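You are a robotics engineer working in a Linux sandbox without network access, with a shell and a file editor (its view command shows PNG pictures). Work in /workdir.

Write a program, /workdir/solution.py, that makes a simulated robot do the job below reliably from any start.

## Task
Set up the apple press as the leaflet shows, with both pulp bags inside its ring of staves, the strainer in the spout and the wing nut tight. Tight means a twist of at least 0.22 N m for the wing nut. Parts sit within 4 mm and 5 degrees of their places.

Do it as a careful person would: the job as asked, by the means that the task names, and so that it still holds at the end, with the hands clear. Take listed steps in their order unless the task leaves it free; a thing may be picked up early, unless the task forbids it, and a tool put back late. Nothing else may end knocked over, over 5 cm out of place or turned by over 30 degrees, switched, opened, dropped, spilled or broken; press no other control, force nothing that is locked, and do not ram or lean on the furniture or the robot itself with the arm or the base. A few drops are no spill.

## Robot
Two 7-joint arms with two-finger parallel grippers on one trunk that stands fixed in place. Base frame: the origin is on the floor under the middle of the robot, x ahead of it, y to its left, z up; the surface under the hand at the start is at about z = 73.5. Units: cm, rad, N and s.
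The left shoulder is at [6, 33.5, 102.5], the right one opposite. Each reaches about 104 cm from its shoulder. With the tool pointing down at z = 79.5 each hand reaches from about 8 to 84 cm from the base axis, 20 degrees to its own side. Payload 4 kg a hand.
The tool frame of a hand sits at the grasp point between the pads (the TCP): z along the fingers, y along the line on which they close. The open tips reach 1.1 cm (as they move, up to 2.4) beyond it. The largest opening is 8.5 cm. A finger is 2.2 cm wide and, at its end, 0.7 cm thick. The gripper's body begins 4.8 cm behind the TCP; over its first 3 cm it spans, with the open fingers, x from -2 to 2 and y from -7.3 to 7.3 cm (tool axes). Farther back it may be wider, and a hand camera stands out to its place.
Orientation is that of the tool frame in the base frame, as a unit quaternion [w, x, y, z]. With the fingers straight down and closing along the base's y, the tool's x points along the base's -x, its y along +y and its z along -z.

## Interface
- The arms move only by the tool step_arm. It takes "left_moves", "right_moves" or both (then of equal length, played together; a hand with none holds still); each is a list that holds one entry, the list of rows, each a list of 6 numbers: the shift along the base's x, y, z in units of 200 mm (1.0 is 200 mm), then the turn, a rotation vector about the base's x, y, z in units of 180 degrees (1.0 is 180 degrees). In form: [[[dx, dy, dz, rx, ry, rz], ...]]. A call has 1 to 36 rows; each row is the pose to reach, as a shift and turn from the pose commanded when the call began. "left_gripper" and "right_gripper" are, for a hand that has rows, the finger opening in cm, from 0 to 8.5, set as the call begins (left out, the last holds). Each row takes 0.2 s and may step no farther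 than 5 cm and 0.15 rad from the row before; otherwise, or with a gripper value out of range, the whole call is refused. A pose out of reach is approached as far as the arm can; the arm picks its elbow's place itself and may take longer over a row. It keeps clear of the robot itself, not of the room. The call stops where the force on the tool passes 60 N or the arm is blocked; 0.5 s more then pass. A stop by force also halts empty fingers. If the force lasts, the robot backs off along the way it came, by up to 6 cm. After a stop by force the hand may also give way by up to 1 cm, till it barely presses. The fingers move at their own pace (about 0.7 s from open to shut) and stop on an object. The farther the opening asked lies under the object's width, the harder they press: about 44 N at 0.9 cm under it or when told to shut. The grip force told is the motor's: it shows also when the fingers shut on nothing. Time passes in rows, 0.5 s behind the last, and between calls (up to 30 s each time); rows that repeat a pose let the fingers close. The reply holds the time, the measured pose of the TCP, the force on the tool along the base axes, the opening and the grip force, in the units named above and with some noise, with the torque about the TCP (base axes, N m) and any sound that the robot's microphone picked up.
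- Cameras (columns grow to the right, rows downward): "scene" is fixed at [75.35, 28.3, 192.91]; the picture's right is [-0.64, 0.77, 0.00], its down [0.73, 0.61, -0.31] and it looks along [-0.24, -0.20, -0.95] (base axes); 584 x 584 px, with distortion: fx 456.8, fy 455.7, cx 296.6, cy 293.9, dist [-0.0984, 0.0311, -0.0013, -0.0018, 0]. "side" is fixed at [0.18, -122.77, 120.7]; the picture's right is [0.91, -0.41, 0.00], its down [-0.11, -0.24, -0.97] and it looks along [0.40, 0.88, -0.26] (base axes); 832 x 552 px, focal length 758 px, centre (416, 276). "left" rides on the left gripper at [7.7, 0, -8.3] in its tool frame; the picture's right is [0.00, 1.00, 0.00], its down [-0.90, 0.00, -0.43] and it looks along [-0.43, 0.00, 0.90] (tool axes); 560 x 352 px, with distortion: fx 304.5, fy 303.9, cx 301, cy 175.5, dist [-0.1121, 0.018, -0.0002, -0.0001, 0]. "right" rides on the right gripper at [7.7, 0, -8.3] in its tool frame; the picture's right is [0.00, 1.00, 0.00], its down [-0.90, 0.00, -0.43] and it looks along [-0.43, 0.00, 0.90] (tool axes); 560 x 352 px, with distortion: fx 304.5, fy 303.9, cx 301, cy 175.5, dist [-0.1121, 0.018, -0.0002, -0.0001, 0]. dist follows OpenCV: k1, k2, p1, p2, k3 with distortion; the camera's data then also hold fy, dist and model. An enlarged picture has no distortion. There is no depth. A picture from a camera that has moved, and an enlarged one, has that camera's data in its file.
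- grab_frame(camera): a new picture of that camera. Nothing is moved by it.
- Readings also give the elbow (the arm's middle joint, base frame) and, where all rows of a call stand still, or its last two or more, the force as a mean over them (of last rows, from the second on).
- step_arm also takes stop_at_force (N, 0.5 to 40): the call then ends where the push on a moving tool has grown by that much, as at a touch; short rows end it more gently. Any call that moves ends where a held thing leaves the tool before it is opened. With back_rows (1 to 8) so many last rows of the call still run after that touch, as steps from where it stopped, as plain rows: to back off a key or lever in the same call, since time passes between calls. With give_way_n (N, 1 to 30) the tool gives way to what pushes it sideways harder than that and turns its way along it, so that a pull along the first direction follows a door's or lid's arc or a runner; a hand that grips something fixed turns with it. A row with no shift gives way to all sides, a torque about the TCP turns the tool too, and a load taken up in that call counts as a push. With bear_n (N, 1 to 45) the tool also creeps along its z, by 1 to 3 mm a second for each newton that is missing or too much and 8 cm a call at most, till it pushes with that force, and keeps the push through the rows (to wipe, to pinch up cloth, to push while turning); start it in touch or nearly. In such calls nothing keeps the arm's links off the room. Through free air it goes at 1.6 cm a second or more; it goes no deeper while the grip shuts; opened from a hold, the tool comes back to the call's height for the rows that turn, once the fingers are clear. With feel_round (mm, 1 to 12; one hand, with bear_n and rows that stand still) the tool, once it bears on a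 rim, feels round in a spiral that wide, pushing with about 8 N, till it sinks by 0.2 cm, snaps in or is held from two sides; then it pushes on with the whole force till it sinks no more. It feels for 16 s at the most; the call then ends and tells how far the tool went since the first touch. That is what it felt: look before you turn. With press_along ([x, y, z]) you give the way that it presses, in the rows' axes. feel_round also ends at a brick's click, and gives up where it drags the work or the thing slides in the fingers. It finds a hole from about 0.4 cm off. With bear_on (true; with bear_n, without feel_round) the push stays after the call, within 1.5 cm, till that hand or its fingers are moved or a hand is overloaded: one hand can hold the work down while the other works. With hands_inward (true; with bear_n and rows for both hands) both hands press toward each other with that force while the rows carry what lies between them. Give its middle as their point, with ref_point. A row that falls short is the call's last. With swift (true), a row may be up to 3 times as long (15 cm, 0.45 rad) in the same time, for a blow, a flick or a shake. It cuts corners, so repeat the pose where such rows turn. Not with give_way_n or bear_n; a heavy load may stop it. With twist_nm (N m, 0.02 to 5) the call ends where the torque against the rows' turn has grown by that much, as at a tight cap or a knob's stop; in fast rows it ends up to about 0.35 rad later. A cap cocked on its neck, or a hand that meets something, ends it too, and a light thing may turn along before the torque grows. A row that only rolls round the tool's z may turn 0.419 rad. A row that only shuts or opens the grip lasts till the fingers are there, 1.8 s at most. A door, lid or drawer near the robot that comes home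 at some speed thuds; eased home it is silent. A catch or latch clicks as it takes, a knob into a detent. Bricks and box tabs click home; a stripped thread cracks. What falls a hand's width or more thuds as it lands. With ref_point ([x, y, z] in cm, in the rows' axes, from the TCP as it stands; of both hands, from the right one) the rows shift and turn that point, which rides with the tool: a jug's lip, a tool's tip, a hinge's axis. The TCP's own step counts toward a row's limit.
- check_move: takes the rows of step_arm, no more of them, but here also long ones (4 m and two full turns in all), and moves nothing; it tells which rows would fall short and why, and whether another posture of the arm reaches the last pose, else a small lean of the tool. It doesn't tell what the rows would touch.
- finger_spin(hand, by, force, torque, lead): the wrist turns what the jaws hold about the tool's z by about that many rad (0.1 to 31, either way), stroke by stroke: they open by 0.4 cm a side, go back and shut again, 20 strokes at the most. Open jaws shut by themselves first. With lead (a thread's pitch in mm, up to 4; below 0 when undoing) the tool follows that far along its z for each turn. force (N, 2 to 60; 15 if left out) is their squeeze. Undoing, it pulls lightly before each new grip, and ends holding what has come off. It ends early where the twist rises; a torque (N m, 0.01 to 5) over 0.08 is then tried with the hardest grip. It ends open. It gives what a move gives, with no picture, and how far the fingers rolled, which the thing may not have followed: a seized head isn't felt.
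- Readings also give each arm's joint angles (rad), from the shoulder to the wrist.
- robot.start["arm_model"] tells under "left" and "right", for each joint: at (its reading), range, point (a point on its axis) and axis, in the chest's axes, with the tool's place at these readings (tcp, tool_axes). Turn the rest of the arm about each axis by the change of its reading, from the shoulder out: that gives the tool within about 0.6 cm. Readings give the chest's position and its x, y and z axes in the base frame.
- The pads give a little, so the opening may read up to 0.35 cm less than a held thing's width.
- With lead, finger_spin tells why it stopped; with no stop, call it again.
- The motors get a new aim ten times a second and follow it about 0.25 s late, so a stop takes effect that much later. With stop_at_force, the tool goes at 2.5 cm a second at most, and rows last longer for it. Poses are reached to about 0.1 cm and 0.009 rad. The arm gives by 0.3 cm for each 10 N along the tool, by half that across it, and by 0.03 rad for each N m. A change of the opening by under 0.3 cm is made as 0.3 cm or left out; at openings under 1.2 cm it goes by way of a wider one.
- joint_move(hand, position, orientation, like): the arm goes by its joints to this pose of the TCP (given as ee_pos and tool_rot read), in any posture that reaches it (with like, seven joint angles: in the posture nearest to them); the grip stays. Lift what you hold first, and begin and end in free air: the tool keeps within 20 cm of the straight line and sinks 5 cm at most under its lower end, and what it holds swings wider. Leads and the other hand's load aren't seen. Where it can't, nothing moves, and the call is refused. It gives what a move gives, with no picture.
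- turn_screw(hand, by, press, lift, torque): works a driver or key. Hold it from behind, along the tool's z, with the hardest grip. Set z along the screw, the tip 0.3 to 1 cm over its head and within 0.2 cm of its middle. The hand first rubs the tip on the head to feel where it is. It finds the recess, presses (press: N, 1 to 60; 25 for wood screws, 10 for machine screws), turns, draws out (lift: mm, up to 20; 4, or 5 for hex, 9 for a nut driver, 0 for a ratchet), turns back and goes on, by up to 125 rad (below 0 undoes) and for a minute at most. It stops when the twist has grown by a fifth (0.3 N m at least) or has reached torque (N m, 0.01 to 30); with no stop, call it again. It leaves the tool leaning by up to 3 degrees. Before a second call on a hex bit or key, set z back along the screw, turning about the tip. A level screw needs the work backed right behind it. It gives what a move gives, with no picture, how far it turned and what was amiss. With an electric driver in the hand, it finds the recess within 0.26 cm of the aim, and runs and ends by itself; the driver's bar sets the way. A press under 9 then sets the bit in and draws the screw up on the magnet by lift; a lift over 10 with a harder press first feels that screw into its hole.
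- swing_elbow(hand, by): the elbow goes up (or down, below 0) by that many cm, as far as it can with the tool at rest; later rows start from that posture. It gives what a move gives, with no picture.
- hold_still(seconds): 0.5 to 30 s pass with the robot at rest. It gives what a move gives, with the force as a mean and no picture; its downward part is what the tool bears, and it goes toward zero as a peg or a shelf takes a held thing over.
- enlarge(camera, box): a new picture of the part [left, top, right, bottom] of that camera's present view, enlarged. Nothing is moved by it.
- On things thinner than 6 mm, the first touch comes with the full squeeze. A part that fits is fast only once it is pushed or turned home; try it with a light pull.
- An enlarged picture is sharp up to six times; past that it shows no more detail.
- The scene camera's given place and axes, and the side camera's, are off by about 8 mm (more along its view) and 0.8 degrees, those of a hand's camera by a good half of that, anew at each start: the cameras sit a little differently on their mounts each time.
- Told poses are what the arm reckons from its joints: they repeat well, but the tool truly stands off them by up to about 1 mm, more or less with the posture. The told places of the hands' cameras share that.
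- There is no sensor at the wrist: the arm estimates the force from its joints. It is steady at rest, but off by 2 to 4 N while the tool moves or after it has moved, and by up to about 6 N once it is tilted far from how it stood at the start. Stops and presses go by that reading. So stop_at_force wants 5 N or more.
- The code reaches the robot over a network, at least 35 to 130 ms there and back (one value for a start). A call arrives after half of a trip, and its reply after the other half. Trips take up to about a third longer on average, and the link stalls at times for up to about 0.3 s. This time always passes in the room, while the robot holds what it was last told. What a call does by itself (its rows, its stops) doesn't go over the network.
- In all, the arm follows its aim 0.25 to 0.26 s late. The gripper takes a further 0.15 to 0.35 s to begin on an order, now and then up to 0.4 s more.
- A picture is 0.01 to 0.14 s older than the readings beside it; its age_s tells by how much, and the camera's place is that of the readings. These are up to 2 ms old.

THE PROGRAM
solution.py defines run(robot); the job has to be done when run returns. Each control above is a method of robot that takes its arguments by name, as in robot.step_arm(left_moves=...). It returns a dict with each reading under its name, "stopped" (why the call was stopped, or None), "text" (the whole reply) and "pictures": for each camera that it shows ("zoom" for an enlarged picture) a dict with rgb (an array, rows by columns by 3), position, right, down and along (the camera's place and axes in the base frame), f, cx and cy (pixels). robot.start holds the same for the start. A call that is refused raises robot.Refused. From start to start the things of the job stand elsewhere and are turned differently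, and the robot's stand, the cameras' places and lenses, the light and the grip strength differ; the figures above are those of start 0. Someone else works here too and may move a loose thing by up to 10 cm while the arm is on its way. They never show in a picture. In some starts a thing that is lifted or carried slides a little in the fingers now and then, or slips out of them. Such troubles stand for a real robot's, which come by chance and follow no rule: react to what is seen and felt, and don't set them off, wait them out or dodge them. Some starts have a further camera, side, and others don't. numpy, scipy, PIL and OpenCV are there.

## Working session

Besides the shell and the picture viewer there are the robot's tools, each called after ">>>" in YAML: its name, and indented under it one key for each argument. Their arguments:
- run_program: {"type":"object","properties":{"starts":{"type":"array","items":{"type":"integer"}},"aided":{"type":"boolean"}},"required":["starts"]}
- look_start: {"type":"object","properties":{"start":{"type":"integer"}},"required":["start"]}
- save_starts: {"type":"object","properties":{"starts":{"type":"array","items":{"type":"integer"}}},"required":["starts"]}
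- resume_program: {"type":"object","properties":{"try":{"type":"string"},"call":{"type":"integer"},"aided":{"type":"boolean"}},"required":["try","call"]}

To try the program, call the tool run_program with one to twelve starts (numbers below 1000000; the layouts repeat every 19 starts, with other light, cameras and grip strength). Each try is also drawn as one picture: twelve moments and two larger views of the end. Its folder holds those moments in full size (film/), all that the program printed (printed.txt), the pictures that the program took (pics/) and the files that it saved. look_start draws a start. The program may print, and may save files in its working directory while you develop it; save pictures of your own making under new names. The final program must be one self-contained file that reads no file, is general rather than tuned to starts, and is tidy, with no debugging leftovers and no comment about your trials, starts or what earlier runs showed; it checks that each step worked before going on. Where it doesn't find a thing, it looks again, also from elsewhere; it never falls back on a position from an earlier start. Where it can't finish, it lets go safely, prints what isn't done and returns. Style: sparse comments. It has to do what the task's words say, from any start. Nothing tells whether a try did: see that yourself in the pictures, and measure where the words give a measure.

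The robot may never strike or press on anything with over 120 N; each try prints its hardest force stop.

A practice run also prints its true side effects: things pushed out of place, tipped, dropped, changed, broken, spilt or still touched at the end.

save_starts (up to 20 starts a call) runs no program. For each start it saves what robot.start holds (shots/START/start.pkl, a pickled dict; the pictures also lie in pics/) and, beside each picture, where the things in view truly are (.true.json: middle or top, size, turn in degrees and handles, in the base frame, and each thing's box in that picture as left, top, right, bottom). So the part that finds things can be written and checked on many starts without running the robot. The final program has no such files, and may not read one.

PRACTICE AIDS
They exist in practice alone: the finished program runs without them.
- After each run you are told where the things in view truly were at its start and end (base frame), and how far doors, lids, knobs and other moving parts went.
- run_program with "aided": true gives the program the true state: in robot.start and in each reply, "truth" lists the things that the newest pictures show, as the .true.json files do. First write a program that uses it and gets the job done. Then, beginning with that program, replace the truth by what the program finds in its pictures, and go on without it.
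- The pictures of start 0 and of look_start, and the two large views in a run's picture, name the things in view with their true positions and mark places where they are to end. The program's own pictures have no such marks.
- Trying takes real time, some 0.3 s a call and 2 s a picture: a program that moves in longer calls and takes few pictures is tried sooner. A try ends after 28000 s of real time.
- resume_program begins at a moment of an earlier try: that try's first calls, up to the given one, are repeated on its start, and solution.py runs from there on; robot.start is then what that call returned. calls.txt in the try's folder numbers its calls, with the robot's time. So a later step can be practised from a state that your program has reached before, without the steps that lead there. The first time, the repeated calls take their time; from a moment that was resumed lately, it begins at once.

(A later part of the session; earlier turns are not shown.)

```bash
cd /workdir && cat src/00_head.py src/10_arm.py src/20_parts.py
```

```text
"""Sets up the apple press: strainer, bags, staves, hoop, plate, block, washer, wing nut."""
import collections
import functools
import itertools

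import cv2
import numpy as np
from scipy.spatial.transform import Rotation

PI = np.pi
rad = np.radians
inv = np.linalg.inv
UP = np.array([0.0, 0.0, 1.0])
TABLE = 73.5


class Trouble(Exception):
    """A step did not work out; the job may try it again."""


# ---------------------------------------------------------------- geometry (cm, rad; poses are 4 x 4)

def rot_z(a):
    c, s = np.cos(a), np.sin(a)
    return np.array([[c, -s, 0], [s, c, 0], [0, 0, 1.0]])


def rot_y(a):
    c, s = np.cos(a), np.sin(a)
    return np.array([[c, 0, s], [0, 1.0, 0], [-s, 0, c]])


def rot_v(v):
    return cv2.Rodrigues(np.array(v, float))[0]


def log_r(R):
    return Rotation.from_matrix(R).as_rotvec()


def wrap(a, period=2 * PI):
    return (a + period / 2) % period - period / 2


def norm(v):
    return float(np.linalg.norm(v))


def unit(v):
    return v / norm(v)


def pose(p=(0, 0, 0), R=np.eye(3)):
    T = np.eye(4)
    T[:3, :3], T[:3, 3] = R, p
    return T


def flat(x=0.0, y=0.0, z=0.0, yaw=0.0):
    return pose((x, y, z), rot_z(yaw))


def pos(T):
    return T[:3, 3]


def yaw_of(T):
    return np.arctan2(T[1, 0], T[0, 0])


def apply(T, points):
    return np.asarray(points, float) @ T[:3, :3].T + T[:3, 3]


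def shifted(T, shift):
    return pose(pos(T) + shift, T[:3, :3])


def raised(T, height):
    return shifted(T, height * UP)


def turned(T, turn, point):
    """T turned by a rotation vector about a point."""
    R = rot_v(turn)
    return pose(point + R @ (pos(T) - point), R @ T[:3, :3])


def difference(A, B):
    """Shift and rotation vector that lead from A to B."""
    return pos(B) - pos(A), log_r(B[:3, :3] @ A[:3, :3].T)


def blend(A, B, t):
    shift, turn = difference(A, B)
    return pose(pos(A) + t * shift, rot_v(t * turn) @ A[:3, :3])


def between(stations, step, turn_step):
    """Poses in short steps from the first station through the others."""
    poses = []
    for A, B in zip(stations, stations[1:]):
        shift, turn = difference(A, B)
        n = int(max(norm(shift) / step, norm(turn) / turn_step)) + 1
        poses += [blend(A, B, k / n) for k in range(1, n + 1)]
    return poses


def hand_rot(yaw, pitch=0.0):
    """Fingers down, camera behind the heading yaw; pitch swings the fingers under the camera."""
    return rot_z(yaw) @ rot_y(pitch) @ np.diag([-1.0, 1.0, -1.0])



# ---------------------------------------------------------------- arms

CAMERA_PITCH = np.arcsin(0.43)
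MOUNT = pose((7.7, 0.0, -8.3), rot_y(-CAMERA_PITCH) @ rot_z(PI / 2))
WIDE = 8.5


def reach(gap):
    """How far the finger tips stand beyond the TCP at this opening."""
    return 2.42 - 5.7 * (1 - np.sqrt(1 - ((gap / 2 - 0.6) / 5.7) ** 2))


def floats(values):
    return [float(v) for v in values]


class Arm:
    def __init__(self, robot, side):
        self.robot, self.side = robot, side
        self.sign = 1.0 if side == "left" else -1.0
        self.mirror = np.diag([1.0, self.sign, 1.0])
        model = robot.start["arm_model"][side]
        points = np.array(model["point"])
        self.shoulder = points[1] + robot.start["chest position"]
        self.upper, self.fore = norm(points[3] - points[1]), norm(points[5] - points[3])
        self.hand = norm(points[5] - model["tcp"])
        self.low, self.high = np.array(model["range"]).T
        self.lens = robot.start["pictures"][side]
        self.cam_error, self.calibrated, self.held = np.eye(4), False, None
        self.read(robot.start)

    def read(self, reply, aim=None):
        s = self.side
        w, x, y, z = reply[s + "_tool_rot"]
        self.T = pose(reply[s + "_ee_pos"], Rotation.from_quat([x, y, z, w]).as_matrix())
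        self.q = np.array(reply[s + "_joint angles"], float)
        self.force = np.array(reply[s + "_force"], float)
        self.torque = np.array(reply[s + "_torque"], float)
        self.gap = float(np.clip(reply[s + "_finger_gap"], 0, WIDE))
        self.stopped, self.text = reply["stopped"], reply["text"]
        self.aim = aim if aim is not None and not self.stopped and norm(pos(aim) - pos(self.T)) < 0.3 else self.T

    def forward(self, q):
        R = rot_z(-q[0]) @ rot_y(q[1])
        p = self.upper * R[:, 2]
        R = R @ rot_z(q[2]) @ rot_y(q[3])
        p = p + self.fore * R[:, 2]
        R = R @ rot_z(q[4]) @ rot_y(q[5]) @ rot_z(q[6] + PI)
        M = self.mirror
        return pose(self.shoulder + M @ (p + self.hand * R[:, 2]), M @ R @ M)

    def solve(self, T):
        """Joint angles with the elbow up and a cost that grows near the limits, or (None, inf)."""
        M, R = self.mirror, T[:3, :3]
        w = M @ (pos(T) - self.hand * R[:, 2] - self.shoulder)
        d, a, b = norm(w), self.upper, self.fore
        if not 26.0 < d < a + b - 0.5:
            return None, np.inf
        u = w / d
        up = unit(UP - u[2] * u)
        aside = np.cross(up, u)
        along = (a * a - b * b + d * d) / (2 * d)
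        best = None, np.inf
        for swivel in (0.3, 0.0, 0.6, -0.3, 0.9):
            e = along * u + np.sqrt(a * a - along ** 2) * (np.cos(swivel) * up + np.sin(swivel) * aside)
            q1, q2 = -np.arctan2(e[1], e[0]), np.arccos(e[2] / a)
            F = rot_z(-q1) @ rot_y(q2)
            f = F.T @ (w - e) / b
            q3, q4 = np.arctan2(f[1], f[0]), np.arccos(min(f[2], 1))
            W = (F @ rot_z(q3) @ rot_y(q4)).T @ M @ R @ M
            q5, q6 = np.arctan2(W[1, 2], W[0, 2]), np.arccos(min(W[2, 2], 1))
            q = np.array([q1, q2, q3, q4, q5, q6, wrap(np.arctan2(W[2, 1], -W[2, 0]) - PI)])
            room = np.minimum(q - self.low, self.high - q)
            if room.min() < 0.1:
                continue
            tight = np.maximum(0, 1 - np.append(room, (q2, q6, 0.8 * (q4 - 0.15))) / 0.45)
            cost = 3 * (tight ** 2).sum() + 0.5 * (swivel - 0.3) ** 2 + 0.3 * max(0, abs(q5) - 1.2) ** 2
            if cost < best[1]:
                best = q, cost
            if cost < 0.05:
                break
        return best

    def swing(self, T, q):
        x, y, z, w = Rotation.from_matrix(T[:3, :3]).as_quat()
        self.read(self.robot.joint_move(hand=self.side, position=floats(pos(T)), orientation=floats((w, x, y, z)),
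                                        like=floats(q)), T)

    def play(self, poses, grip=None, **options):
        """One call through these TCP poses."""
        steps = [difference(self.aim, T) for T in poses]
        options[self.side + "_moves"] = [[floats(np.r_[shift / 20, turn / PI]) for shift, turn in steps]]
        if grip is not None:
            options[self.side + "_gripper"] = float(np.clip(grip, 0, WIDE))
        self.read(self.robot.step_arm(**options), poses[-1])

    def move(self, *stations, step=2.5, **options):
        """Straight lines through these poses."""
        poses = between([self.aim, *stations], step, 0.1)
        while poses:
            self.play(poses[:35] + poses[:35][-1:], **options)
            poses = [] if self.stopped else poses[35:]

    def settle(self, T, tolerance=0.06):
        for _ in range(3):
            shift, turn = difference(self.T, T)
            if norm(shift * [1, 1, 0.5]) < tolerance and norm(turn) < 0.007:
                return
            self.aim = blend(self.aim, self.T, 0.4)
            self.move(T)

    def jaws(self, opening):
        self.play([self.aim] * 2, grip=opening)

    def view(self, points=None):
        """A picture of the hand's camera, enlarged round the given points."""
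        if points is None:
            picture = self.robot.grab_frame(camera=self.side)["pictures"][self.side]
        else:
            size = np.array(self.lens["rgb"].shape[1::-1], float)
            q = apply(inv(self.T @ MOUNT @ self.cam_error), points)
            uv = np.clip(q[:, :2] / np.maximum(q[:, 2:], 1) * self.lens["f"] + [self.lens["cx"], self.lens["cy"]], 0, size)
            half = size / 2 * np.clip(((np.ptp(uv, axis=0) + 8) / size).max(), 0.2, 1)
            middle = np.clip((uv.min(0) + uv.max(0)) / 2, half, size - half)
            picture = self.robot.enlarge(camera=self.side, box=floats(np.r_[middle - half, middle + half]))["pictures"]["zoom"]
        return View(picture, pos(self.T), self.gap, self.cam_error, 0.15 if self.calibrated else 0.6)

# ---------------------------------------------------------------- shapes of the parts

def disc(r, n=48):
    a = np.arange(n) * 2 * PI / n
    return r * np.c_[np.cos(a), np.sin(a)]


def oblong(hx, hy, x=0.0, y=0.0):
    return np.array([[-hx, -hy], [hx, -hy], [hx, hy], [-hx, hy]]) + [x, y]


def stack(*layers):
    """Corners of a convex solid from (outline, height) layers."""
    return np.vstack([np.c_[xy, np.full(len(xy), z)] for xy, z in layers])


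def prism(xy, z0, z1):
    return stack((xy, z0), (xy, z1))


def drum(r, z0, z1, bevel):
    return stack((disc(r - bevel), z0), (disc(r), z0 + bevel), (disc(r), z1 - bevel), (disc(r - bevel), z1))


def along(points, spacing, closed=True, measure=None):
    """Evenly spaced points on a polyline, with its direction there."""
    points = np.asarray(points, float)
    measure = points if measure is None else measure
    if closed:
        points, measure = np.vstack([points, points[:1]]), np.vstack([measure, measure[:1]])
    s = np.r_[0, np.cumsum(np.linalg.norm(np.diff(measure, axis=0), axis=1))]
    n = int(np.clip(s[-1] / spacing, 2, 400))
    at = (np.arange(n) + 0.5) * s[-1] / n
    i = np.searchsorted(s, at) - 1
    d = points[i + 1] - points[i]
    return points[i] + d * ((at - s[i]) / (s[i + 1] - s[i]))[:, None], d / np.linalg.norm(d, axis=1)[:, None]


def crease(xy, z, spacing, shade=0, closed=True):
    """An edge seen from above: point, direction and shade (1: brighter on its left, -1: darker)."""
    P, D = along(np.c_[xy, np.full(len(xy), z)], spacing, closed)
    return np.c_[P, D, np.full(len(P), shade)]


def border(xy, z0, z1, spacing, closed=True):
    """An upright wall round the left of a polyline: point, outward normal, foot and top."""
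    P, D = along(xy, spacing, closed)
    return np.c_[P, D[:, 1], -D[:, 0], np.tile([z0, z1], (len(P), 1))]


def turn_creases(E, a):
    return np.c_[E[:, :3] @ rot_z(a).T, E[:, 3:6] @ rot_z(a).T, E[:, 6]]


def box(hx, hy, z0, z1, x=0.0, y=0.0):
    return [0, x, y, hx, hy, z0, z1]


def ring(r0, r1, z0, z1):
    return [1, 0, 0, r0 or -r1, r1, z0, z1]


def skin(block):
    kind, x, y, a, b, z0, z1 = block
    xy = disc(b, int(np.clip(6 * b, 8, 48))) if kind else np.vstack([oblong(a, b, x, y), along(oblong(a, b, x, y), 1.5)[0]])
    return stack(*[(xy, z) for z in np.linspace(z0, z1, int((z1 - z0) / 2) + 2)])


class Shape:
    """bulk is the room taken, solids and creases give edges to fit, borders and core a rough template."""

    def __init__(self, name, bulk, solids=(), creases=(), borders=(), core=(), colour="warm", period=2 * PI):
        self.name, self.solids, self.colour, self.period = name, list(solids), colour, period
        self.bulk, self.core = np.array(bulk, float), np.array(core, float)
        self.creases = np.vstack(creases) if creases else np.zeros((0, 7))
        self.borders = np.vstack(borders) if borders else None
        self.cloud = np.vstack([skin(b) for b in self.bulk])
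        self.low, self.high = self.cloud.min(0), self.cloud.max(0)
        self.middle = (self.low + self.high) / 2
        self.radius = np.linalg.norm(self.cloud - self.middle, axis=1).max()

    def distance(self, P):
        """Signed distance of points in the shape's frame from its bulk."""
        kind, x, y, a, b, z0, z1 = self.bulk.T
        x, y, z = P[..., :1] - x, P[..., 1:2] - y, P[..., 2:]
        r = np.hypot(x, y)
        d = np.array([np.where(kind, a - r, abs(x) - a), np.where(kind, r - b, abs(y) - b), np.maximum(z0 - z, z - z1)])
        return (np.sqrt((np.maximum(d, 0) ** 2).sum(0)) + np.minimum(d.max(0), 0)).min(-1)

    def turns(self):
        """The turns that leave the shape the same."""
        return [flat(yaw=a) for a in np.arange(0, 2 * PI - 0.01, self.period or rad(15))]


class Thing:
    """A shape at a place; it moves along with its holder."""

    def __init__(self, shape, local, holder=None):
        self.shape, self.local, self.holder = shape, local, holder

    @property
    def T(self):
        return self.holder.T @ self.local if self.holder else self.local

    @property
    def middle(self):
        return apply(self.T, self.shape.middle)

    def put(self, T, holder):
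        self.local, self.holder = inv(holder.T) @ T if holder else T, holder


def clearance(shape, T, things, enough):
    """The least distance between a shape and these things, if that is less than enough."""
    least = enough
    for thing in things:
        other, M = thing.shape, inv(T) @ thing.T
        if shape.distance(apply(M, other.middle)) > other.radius + least:
            continue
        for A, B, N in ((shape, other, M), (other, shape, inv(M))):
            P = apply(N, B.cloud)
            P = P[((P > A.low - least) & (P < A.high + least)).all(1)]
            if len(P) and least > 0:
                least = min(least, A.distance(P).min())
    return least


@functools.lru_cache(None)
def hand_shape(gap):
    """Fingers, knuckles, body, wrist and camera in the tool frame."""
    tip, g = reach(gap), gap / 2
    parts = [(1.1, g, g + 0.7, tip - 0.65, tip), (1.1, g, g + 1.33, tip - 4, tip - 0.65),
             (1.3, g, g + 3.1, tip - 5, tip - 4), (1.4, min(g, 1.2), g + 3.7, tip - 5.8, tip - 5),
             (1.4, min(g, 1.2), g + 4.3, -4.8, tip - 5.8)]
    fingers = [box(hx, (y1 - y0) / 2, z0, z1, 0, side * (y0 + y1) / 2) for hx, y0, y1, z0, z1 in parts for side in (1, -1)]
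    return Shape("hand", fingers + [box(2.0, 5.8 + gap / 5.7, -7.8, -4.8), ring(0, 4.7, -31, -7.8), box(4.5, 3.0, -14, -5.7, 6.5)])


FLOOR, SOCKET_TOP, SPINDLE_TOP, RING_R, SLOT_X, BAG_X = 5.0, 7.2, 19.7, 6.0, 12.0, 2.8
SOCKET_ANGLES = rad(15 + 30 * np.arange(12))


def pan_creases():
    socket = np.vstack([crease(oblong(0.886, 1.385, RING_R), SOCKET_TOP, 0.55, 1),
                        crease(oblong(0.722, 1.221, RING_R), SOCKET_TOP, 0.55, -1)])
    out = [turn_creases(socket, a) for a in SOCKET_ANGLES]
    out += [crease(disc(10.6, 180)[6:-5], 6.88, 0.6, 0, False), crease(disc(10.09, 180)[6:-5], 6.88, 0.6, -1, False)]
    for s in (1, -1):
        out.append(crease([(10.7, 1.73 * s), (13.4, 1.73 * s)], 6.84, 0.25, 0, False))
        out += [crease([(x, 0.93 * s), (x, 1.33 * s)], 6.88, 0.1, -shade * s, False)
                for x, shade in ((11.5, 1), (11.7, -1), (12.3, 1), (12.5, -1))]
    return out


def bag_outline(r, x):
    a = np.linspace(-1, 1, 25) * np.arccos(x / r)
    return r * np.c_[np.cos(a), np.sin(a)] - [BAG_X, 0]


def leaflet_border():
    rise = np.arange(1.0, 12, 1.5)
    sides = [np.c_[0.6 * rise, 21 * s + 0 * rise, 0 * rise, s + 0 * rise, rise, rise] for s in (1, -1)]
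    return sides + [border([(0, 21), (0, -21)], 0.2, 0.2, 1.5, False)]


WING = np.array([(1.32, 0.45), (3.74, 1.19), (3.98, 1.52), (3.98, 2.81), (3.71, 3.21), (3.4, 3.37), (2.46, 3.37),
                 (2.27, 3.23), (1.32, 2.2)])
NUT_SOLIDS = [drum(1.38, 0, 2.05, 0.12)] + [np.array([(s * x, y, z) for x, z in WING for y in (-0.3, 0.3)]) for s in (1, -1)]
NUT_ON_SIDE = pose((0, -1.5, 1.4), rot_v((-PI / 2, 0, 0)))
RACK_HOLES = [flat(x, y, 0.6) for x in (-5.4, 0, 5.4) for y in (-2.6, 2.6)]

PAN = Shape("pan", [ring(0, 10.6, 0, FLOOR), ring(10.1, 10.6, 0, 6.9), ring(5.1, 7.0, 0, SOCKET_TOP), ring(0, 13.0, 0, 2.5),
                    box(1.7, 1.73, 4.5, 6.85, SLOT_X), ring(0, 0.56, 0, SPINDLE_TOP)],
            creases=pan_creases(), colour="red", core=disc(9.8, 5),
            borders=[border(disc(10.5)[2:-1], 4.8, 6.9, 2.2, False),
                     border([(11.2, -1.73), (13.6, -1.73), (13.6, 1.73), (11.2, 1.73)], 4.8, 6.9, 0.8, False)])
RACK = Shape("rack", [box(7.8, 5.0, 0, 2.4)], [prism(oblong(7.8, 5.0), 0, 2.4)],
             borders=[border(oblong(7.8, 5.0), 0, 2.4, 1.2)], core=disc(3, 5), period=PI)
STAVE = Shape("stave", [box(1.1, 0.6, 0, 11)],
              [stack((oblong(0.9, 0.4), 0), (oblong(1.1, 0.6), 0.2), (oblong(1.1, 0.6), 10.8), (oblong(0.9, 0.4), 11))],
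              [crease(oblong(0.9, 0.4), 11, 0.12)], period=PI)
TRAY = Shape("tray", [box(5.0, 2.2, 0, 1.55)], [prism(oblong(5.0, 2.2), 0, 1.55)],
             borders=[border(oblong(5.0, 2.2), 0, 1.55, 0.8)], core=[(0, 1.2), (0, -1.2)], period=PI)
STRAINER = Shape("strainer", [box(1.3, 0.15, 0, 3.8)], [prism(oblong(1.3, 0.15), 0, 3.8)],
                 [crease(oblong(1.3, 0.15), 3.8, 0.1)], period=PI)
WASHER = Shape("washer", [ring(0, 1.6, 0, 0.4)], [drum(1.58, 0, 0.4, 0.03)], [crease(disc(0.74), 0.4, 0.15)], period=0)
BAG = Shape("bag", [box(0.9, 4.5, 0, 5.9, -1.1), box(1.6, 3.4, 0, 5.9, -0.4), box(2.0, 1.8, 0, 5.9)],
            [stack((bag_outline(4.4, 0.95), 0), (bag_outline(4.8, 0.8), 1.1), (bag_outline(4.8, 0.8), 5.0),
                   (bag_outline(4.5, 0.95), 5.8))],
            borders=[border(bag_outline(4.75, 0.85), 0.5, 5.4, 0.7)], core=[(0, 0), (-0.8, 2), (-0.8, -2)])
HOOP = Shape("hoop", [ring(5.9, 7.15, 0, 1.9), box(0.8, 0.65, 0, 2.0, 7.85), box(0.8, 0.65, 0, 2.0, -7.85)],
             [prism(oblong(0.75, 0.65, s * 7.85), 0, 2.0) for s in (1, -1)],
             [crease(disc(7.09, 120), 1.9, 0.4), crease(disc(5.9, 120), 1.9, 0.4)],
             [border(disc(7.15), 0, 1.9, 2.0), border(disc(5.9)[::-1], 1.9, 0.3, 2.0)]
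             + [border(s * np.array([(7.7, -0.7), (8.65, -0.7), (8.65, 0.7), (7.7, 0.7)]), 0, 1.9, 0.55, False) for s in (1, -1)],
             colour="dark", period=PI)
PLATE = Shape("plate", [ring(0, 4.9, 0, 1.4), ring(0, 1.6, 0, 3.4)], [drum(4.9, 0, 1.4, 0.2), drum(1.6, 1.3, 3.4, 0.05)],
              [crease(disc(0.655), 3.4, 0.12, -1)], [border(disc(4.9), 0, 1.3, 1.0)], disc(3, 5), period=0)
BLOCK = Shape("block", [ring(0, 2.4, 0, 3.6)], [drum(2.4, 0, 3.6, 0.2)], borders=[border(disc(2.4), 0.1, 3.5, 0.6)],
              core=disc(1.6, 5), period=0)
NUT = Shape("wing nut", [ring(0, 1.38, 0, 2.05), box(3.98, 0.32, 0.8, 3.37)], NUT_SOLIDS,
            borders=[border(oblong(3.9, 0.35), 1.2, 3.2, 0.6)], core=[(2.5, 0), (-2.5, 0)], colour="red", period=PI)
LYING_NUT = Shape("wing nut", [box(3.98, 1.4, 1.1, 1.7, 0, 0.45), box(1.38, 1.0, 0, 2.8, 0, -0.5)],
                  [apply(NUT_ON_SIDE, s) for s in NUT_SOLIDS], colour="red", core=[(0, -0.5), (2.8, 0.6), (-2.8, 0.6)],
                  borders=[border(np.vstack([[(1.3, 0)], WING, WING[::-1] * [-1, 1], [(-1.3, 0)]]) - [0, 1.5], 1.2, 1.7, 0.55)])
JUG = Shape("jug", [ring(0, 7.5, 0, 28)], borders=[border(disc(5.6), 0, 12, 1.2)], core=disc(3, 5), period=0)
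LEAFLET = Shape("leaflet", [box(9 - 1.2 * k, 21.5, 0, 4 * k + 3, 8.5 + 1.2 * k) for k in range(7)], borders=leaflet_border(),
                core=[(1, y) for y in (-20, -7, 7, 20)], colour="paper")
```

```bash
cd /workdir && cat src/30_vision.py src/40_motion.py
```

```text
# ---------------------------------------------------------------- vision

ON_TABLE = np.eye(6)[[0, 1, 5]]


def ramp(x, low, high):
    return np.clip((x - low) / (high - low), 0, 1)


class View:
    """A hand camera's picture without distortion, and where it was taken from."""

    def __init__(self, picture, tcp, gap, error, margin):
        rgb = np.ascontiguousarray(picture["rgb"])
        self.f, self.centre = picture["f"], np.array([picture["cx"], picture["cy"]])
        if picture.get("dist") is not None:
            K = np.array([[self.f, 0, picture["cx"]], [0, picture.get("fy", self.f), picture["cy"]], [0, 0, 1]])
            straight = K.copy()
            straight[1, 1] = self.f
            rgb = cv2.undistort(rgb, K, np.array(picture["dist"], float), None, straight)
        self.rgb = rgb
        self.img = cv2.GaussianBlur(rgb.astype(np.float32), (0, 0), 0.7)
        u, _, vt = np.linalg.svd(np.array([picture["right"], picture["down"], picture["along"]], float).T)
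        self.tool = pose(tcp, u @ vt @ MOUNT[:3, :3].T)
        self.correct(error)
        self.blocked = np.ones(rgb.shape[:2], np.uint8)
        self.blocked[3:-3, 3:-3] = 0
        self.cover([apply(self.tool, prism(oblong(a + margin, b + margin, x, y), z0, z1 + margin))
                    for _, x, y, a, b, z0, z1 in hand_shape(round(gap, 1)).bulk[:-3]])
        self.maps = {}

    def correct(self, error):
        T = self.tool @ MOUNT @ error
        self.C, self.R = pos(T), T[:3, :3]

    def project(self, P):
        q = (P - self.C) @ self.R
        return q[..., :2] / np.maximum(q[..., 2:], 0.5) * self.f + self.centre

    def look_up(self, image, P):
        uv = np.rint(self.project(P)).astype(int)
        h, w = image.shape[:2]
        return image[np.clip(uv[..., 1], 0, h - 1), np.clip(uv[..., 0], 0, w - 1)]

    def sees(self, P):
        return self.look_up(self.blocked, P) == 0

    def cover(self, solids, mask=None):
        for solid in solids:
            hull = cv2.convexHull(np.clip(self.project(solid), -9000, 9000).astype(np.int32))
            cv2.fillConvexPoly(self.blocked if mask is None else mask, hull, 1)

    def colour(self, name):
        """Colour classes from 0 to 1, judged against the table's grey."""
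        if not self.maps:
            r, g, b = np.log(self.img + 6).transpose(2, 0, 1)
            grey = (r - b < 0.12) & (g > np.log(50)) & (g < np.log(215)) & (g - r < 0.25) & (self.blocked == 0)
            warm0, red0, light0 = [np.median(c[grey]) if grey.sum() > 200 else np.median(c) for c in (r - b, r - g, g)]
            warm = ramp(r - b - warm0 + 0.15 * ramp(g - light0, 0.2, 0.5) * (g - b - (warm0 - red0) > 0.06), 0.1, 0.22)
            self.maps = dict(warm=warm, red=ramp(r - g - red0, 0.4, 0.6), dark=-g,
                             yellow=ramp(2 * g - r - b, 0.25, 0.5), paper=ramp(np.maximum(r, g) - light0, 0.2, 0.4))
        return self.maps[name]

    def grain(self, blur):
        """Sharp edges as vectors of twice their angle, blurred by so many pixels."""
        sharp = np.log(self.img + 20) - cv2.GaussianBlur(np.log(self.img + 20), (0, 0), 2.0)
        gx, gy = [cv2.Sobel(sharp, cv2.CV_32F, *order, scale=0.125) for order in ((1, 0), (0, 1))]
        xx, yy, xy = (gx * gx).sum(2), (gy * gy).sum(2), (gx * gy).sum(2)
        floor = 6 * np.median(xx + yy) + 1e-5
        return cv2.GaussianBlur(np.dstack([yy - xx, -2 * xy]) / (xx + yy + floor)[..., None], (0, 0), blur)

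    def hidden(self, P, things):
        """Which points lie in or behind these things."""
        rays = (self.C - P) / np.linalg.norm(self.C - P, axis=1)[:, None]
        out = np.zeros(len(P), bool)
        for thing in things:
            to_middle = thing.middle - P
            t = (to_middle * rays).sum(1)
            near = ~out & (np.linalg.norm(to_middle - t[:, None] * rays, axis=1) < thing.shape.radius)
            if near.any():
                M, t = inv(thing.T), np.maximum(t[near] - thing.shape.radius, 0.1)
                start, way = apply(M, P[near]), rays[near] @ M[:3, :3].T
                least = np.inf
                for _ in range(14):
                    d = thing.shape.distance(start + t[:, None] * way)
                    least, t = np.minimum(least, d), t + np.maximum(d, 0.15)
                out[near] = least < 0.02
        return out

    def edges(self, shape, T, things=()):
        """The shape's edges that this picture should show: points, directions and shades."""
        solids = [apply(T, s) for s in shape.solids]
        E = shape.creases
        out = [np.c_[apply(T, E[:, :3]), E[:, 3:6] @ T[:3, :3].T, E[:, 6]]]
        for solid in solids:
            uv = self.project(solid).astype(np.float32)
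            hull = cv2.convexHull(uv, returnPoints=False)[:, 0]
            P, D = along(solid[hull], 6.0, measure=uv[hull])
            others = np.zeros_like(self.blocked)
            depth = norm(solid.mean(0) - self.C)
            self.cover([s for s in solids if s is not solid and norm(s.mean(0) - self.C) < depth + 0.5], others)
            out.append(np.c_[P, D, np.zeros(len(P))][self.look_up(others, P) == 0])
        E = np.vstack(out)
        E = E[self.sees(E[:, :3])]
        return E[~self.hidden(E[:, :3], things)]

    def match(self, E, span):
        """For each edge point: the way across it, and how far that way the picture's edge lies."""
        P, D = E[:, :3], E[:, 3:6]
        across = np.cross(D, self.C - P)
        across /= np.linalg.norm(across, axis=1)[:, None] + 1e-9
        pixel = (P - self.C) @ self.R[:, 2] / self.f
        width = max(1.5, span / np.median(pixel))
        k = np.arange(-np.ceil(width) - 1, np.ceil(width) + 1.1, 0.5)
        profile = 0
        for j in (-1, 0, 1):
            Q = P[:, None] + pixel[:, None, None] * (across[:, None] * k[:, None] + j * D[:, None])
            uv = self.project(Q).astype(np.float32)
            profile = profile + cv2.remap(self.img, uv, None, cv2.INTER_LINEAR, borderMode=cv2.BORDER_REPLICATE) / 3
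        slope = profile[:, 2:] - profile[:, :-2]
        k = k[1:-1]
        strength = np.linalg.norm(slope, axis=2) * (E[:, 6:] * slope.sum(2) <= 0)
        mid = strength[:, 1:-1]
        merit = np.sqrt(mid) * (mid >= strength[:, 2:]) * (mid > strength[:, :-2]) * np.exp(-0.5 * (k[1:-1] / width) ** 2)
        i, j = np.arange(len(P)), merit.argmax(1) + 1
        a, b, c = strength[i, j - 1], strength[i, j], strength[i, j + 1]
        offset = (k[j] + 0.25 * (a - c) / np.minimum(a - 2 * b + c, -1e-6)) * pixel
        return across, offset, (merit.max(1) > 0) & (b > 5)


def fit(views, shape, T, things=(), spans=(0.3, 0.2, 0.15, 0.1, 0.07, 0.07), freedom=ON_TABLE, about=None, arm=None):
    """Moves T along the given twists till the shape's edges lie on the pictures' edges.

    With arm, that hand's camera error is fitted too. Returns the pose and the share of edge points that agree."""
    share = 0.0
    for span in spans:
        pivot = pos(T) if about is None else about
        rows, offsets, total = [], [], 0
        for view in views:
            E = view.edges(shape, T, things)
            if not len(E):
                continue
            m, offset, found = view.match(E, span)
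            J = np.c_[m, np.cross(E[:, :3] - pivot, m)] @ freedom.T
            if arm:
                J = np.c_[J, -m @ view.R, -np.cross(E[:, :3] - view.C, m) @ view.R]
            rows.append(J[found])
            offsets.append(offset[found])
            total += len(E)
        if total < 12:
            return T, 0.0
        J, e = np.vstack(rows), np.concatenate(offsets)
        x = np.zeros(J.shape[1])
        for _ in range(8):
            w = 1 / (1 + ((e - J @ x) / (0.35 * span)) ** 2) ** 2
            x = np.linalg.solve(J.T @ (J * w[:, None]) + 0.02 * np.eye(len(x)), J.T @ (w * e))
        share = np.sum(abs(e - J @ x) < 0.6 * span) / total
        twist = x[:len(freedom)] @ freedom
        T = shifted(turned(T, twist[3:], pivot), twist[:3])
        if arm:
            arm.cam_error = arm.cam_error @ pose(x[-6:-3], rot_v(x[-3:]))
            for view in views:
                view.correct(arm.cam_error)
    return T, share


def best_pose(views, shape, T, poses, things, step):
    """Of poses near T, about step apart, the one whose edges the pictures support most."""
    moves, scores = np.array(poses) @ inv(T), np.zeros(len(poses))
    for view in views:
        E = view.edges(shape, T, things)
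        grain = view.grain(max(0.8, 0.5 * step * view.f / norm(pos(T) - view.C)))
        for i in range(0, len(moves) if len(E) else 0, 500):
            M = moves[i:i + 500]
            P, Q = [X @ M[:, :3, :3].transpose(0, 2, 1) + M[:, None, :3, 3] for X in (E[:, :3], E[:, :3] + 0.01 * E[:, 3:6])]
            dx, dy = np.moveaxis(view.project(Q) - view.project(P), 2, 0)
            g = view.look_up(grain, P)
            scores[i:i + 500] += (view.sees(P) * (g[..., 0] * (dx * dx - dy * dy) + g[..., 1] * 2 * dx * dy)
                                  / (dx * dx + dy * dy + 1e-12)).sum(1)
    return poses[int(scores.argmax())]


def template_scores(views, shape, places, yaw, margin):
    """How well the shape's border parts its colour from the surroundings, for each place."""
    B, R = shape.borders, rot_z(yaw)[:2, :2]
    xy, normal = places[:, None] + B[:, :2] @ R.T, B[:, 2:4] @ R.T
    hits, seen = np.zeros(xy.shape[:2]), np.zeros(xy.shape[:2])
    for view in views:
        height = TABLE + np.where(((view.C[:2] - xy) * normal).sum(2) > 0, B[:, 4], B[:, 5])
        inner, outer = np.dstack([xy - margin * normal, height]), np.dstack([xy + 1.3 * margin * normal, height])
        valid = view.sees(inner) & view.sees(outer)
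        a = view.look_up(view.colour(shape.colour), inner)
        if shape.colour == "dark":
            hit = ramp(a - view.look_up(view.colour("dark"), outer), 0.03, 0.2)
        else:
            hit = a * (1 - view.look_up(view.colour(shape.colour), outer))
        hits += hit * valid
        seen += valid
    return (hits / np.maximum(seen, 1)).sum(1) / np.maximum((seen > 0).sum(1), 0.7 * len(B))


def grid(centre, half, step):
    half = np.broadcast_to(half, 2)
    return np.array(list(itertools.product(*[c + np.arange(-h, h + 1e-6, step) for c, h in zip(centre[:2], half)])))


def search(views, shape, centre, half, things=(), count=3):
    """The best places on the table for a shape within a window, as (score, pose), best first."""
    places = grid(centre, half, 0.8)
    for thing in things:
        beside = thing.shape.distance(apply(inv(thing.T), np.c_[places, np.full(len(places), TABLE + 1)]))
        places = places[beside > 0.7 * min(*shape.high[:2], *-shape.low[:2])]
    round_first = shape in (PAN, HOOP)
    found = []
    for yaw in np.arange(0, 0.1 if round_first else shape.period or 0.1, rad(10)):
        near = places
        if len(shape.core):
            core = apply(flat(z=TABLE + shape.borders[:, 5].mean(), yaw=yaw), np.c_[shape.core, np.zeros(len(shape.core))])
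            core = np.c_[places, np.zeros(len(places))][:, None] + core
            seen = np.array([v.sees(core) for v in views])
            hits = np.array([v.look_up(v.colour(shape.colour), core) for v in views]) * seen
            near = places[hits.sum((0, 2)) > 0.55 * seen.sum((0, 2)) + 0.3]
        if len(near):
            scores = template_scores(views, shape, near, yaw, 0.55)
            found += [(scores[i], near[i], yaw) for i in np.argsort(-scores)[:60]]
    peaks = []
    for _, xy, yaw in sorted(found, key=lambda f: -f[0]):
        if len(peaks) < count and all(norm(xy - other) > 1.2 * shape.radius for other, _ in peaks):
            peaks.append((xy, yaw))
    out = []
    for xy, yaw in peaks:
        for window, step, turn, margin in ((0.8, 0.27, rad(4), 0.35), (0.24, 0.12, rad(1.5), 0.22)):
            near = grid(xy, window, step)
            tries = yaw + turn * np.arange(-2, 3) if shape.period else np.zeros(1)
            if shape is PAN and margin > 0.3:
                tries = np.arange(0, 2 * PI, turn)
            scores = np.array([template_scores(views, shape, near, a, margin) for a in tries])
            i, j = np.nonzero(scores >= scores.max() - 0.005)
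            xy, yaw = near[j].mean(0), tries[i[0]] + wrap(tries[i] - tries[i[0]]).mean()
        score, T = float(template_scores(views, shape, xy[None], yaw, 0.5)[0]), flat(*xy, TABLE, yaw)
        if shape is HOOP:
            T = best_pose(views, shape, T, [flat(*p, TABLE, yaw) for p in grid(xy, 2.1, 0.14)], things, 0.14)
            T = best_pose(views, shape, T, [T @ flat(yaw=a) for a in rad(np.arange(0, 180, 1.0))], things, 0.14)
        out.append((score, T))
    return sorted(out, key=lambda f: -f[0])


# ---------------------------------------------------------------- free paths and viewpoints

class Bench:
    """The two arms among the things on the table."""

    def __init__(self, robot):
        self.robot = robot
        self.left, self.right = self.arms = Arm(robot, "left"), Arm(robot, "right")
        self.things, self.parked = [], set()

    def others(self, *apart):
        return [t for t in self.things if t not in apart]

    def room(self, arm, T, enough):
        """The clearance of a hand, with what it holds, at a pose."""
        things = self.others(arm.held)
        least = hand_room(arm.gap, T, things, enough)
        return clearance(arm.held.shape, T @ arm.held.local, things, least) if arm.held else least

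    def ascent(self, arm, T, level):
        """Poses straight up from T that lean toward the shoulder where the arm needs it."""
        poses, axis, lean = [T], unit(np.cross(UP, arm.shoulder - pos(T))), 0
        limit = max(1.2, min(arm.solve(T)[1], 3) + 0.3)
        rise = max(0, level - T[2, 3])
        for height in np.linspace(0, rise, int(np.ceil(rise / 2.5)) + 1)[1:]:
            leans = [(a, turned(raised(T, height), rad(a) * axis, pos(T) + height * UP)) for a in range(lean, 50, 3)]
            lean, P = next(((a, P) for a, P in leans if arm.solve(P)[1] < limit), (None, None))
            if P is None:
                return None
            poses.append(P)
        return poses

    def route(self, arm, goal):
        """The lowest way up, across by the joints and down that keeps clear of everything."""
        best = -np.inf, None
        for level in np.arange(min(arm.T[2, 3], goal[2, 3], 120), 126, 3.0):
            up, down = self.ascent(arm, arm.aim, level), self.ascent(arm, goal, level)
            if not up or not down:
                continue
            q0, q1 = arm.solve(up[-1])[0] if len(up) > 1 else arm.q, arm.solve(down[-1])[0]
            if q1 is None:
                continue
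            errors = [pos(up[-1]) - pos(arm.forward(q0)), pos(down[-1]) - pos(arm.forward(q1))]
            least = 3.5
            for t in np.linspace(0, 1, int(abs(q1 - q0).max() / 0.09 + norm(pos(goal) - pos(arm.T)) / 5) + 2):
                least = self.room(arm, shifted(arm.forward(q0 + t * (q1 - q0)), (1 - t) * errors[0] + t * errors[1]), least)
                if least <= max(best[0], 0):
                    break
            if least > best[0]:
                best = least, (up, down[::-1], q1)
            if least >= 3.5:
                break
        if best[0] < 1.0:
            raise Trouble("no free way for the %s arm" % arm.side)
        return best[1]

    def travel(self, arm, goal, alone=True):
        if alone:
            self.park(self.left if arm is self.right else self.right)
        self.parked.discard(arm)
        up, down, q = self.route(arm, goal)
        if len(up) > 1:
            arm.move(*up[1:])
        arm.swing(down[0], q)
        if len(down) > 1:
            arm.move(*down[1:])

    def park(self, arm):
        if arm not in self.parked:
            self.travel(arm, pose((30, 54 * arm.sign, 110), hand_rot(PI)), alone=False)
            self.parked.add(arm)

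    def viewpoints(self, arm, point, distance, tilts=(0, 12, 24, 36)):
        """Poses from which the hand's camera faces a point, as (cost, pose), cheapest first."""
        axis, found = unit(np.cross(UP, arm.shoulder - point)), []
        for tilt, yaw in itertools.product(rad(tilts), rad(np.arange(0, 360, 20))):
            R = rot_v(tilt * axis) @ hand_rot(yaw, CAMERA_PITCH) @ MOUNT[:3, :3]
            T = pose(point - distance * R[:, 2], R) @ inv(MOUNT)
            q, cost = arm.solve(T)
            if cost < 1.5:
                found.append((cost + 2 * tilt + 0.1 * abs(q[4:] - arm.q[4:]).sum(), T))
        return [f for f in sorted(found, key=lambda f: f[0]) if self.room(arm, f[1], 3.5) >= 3.5]
```

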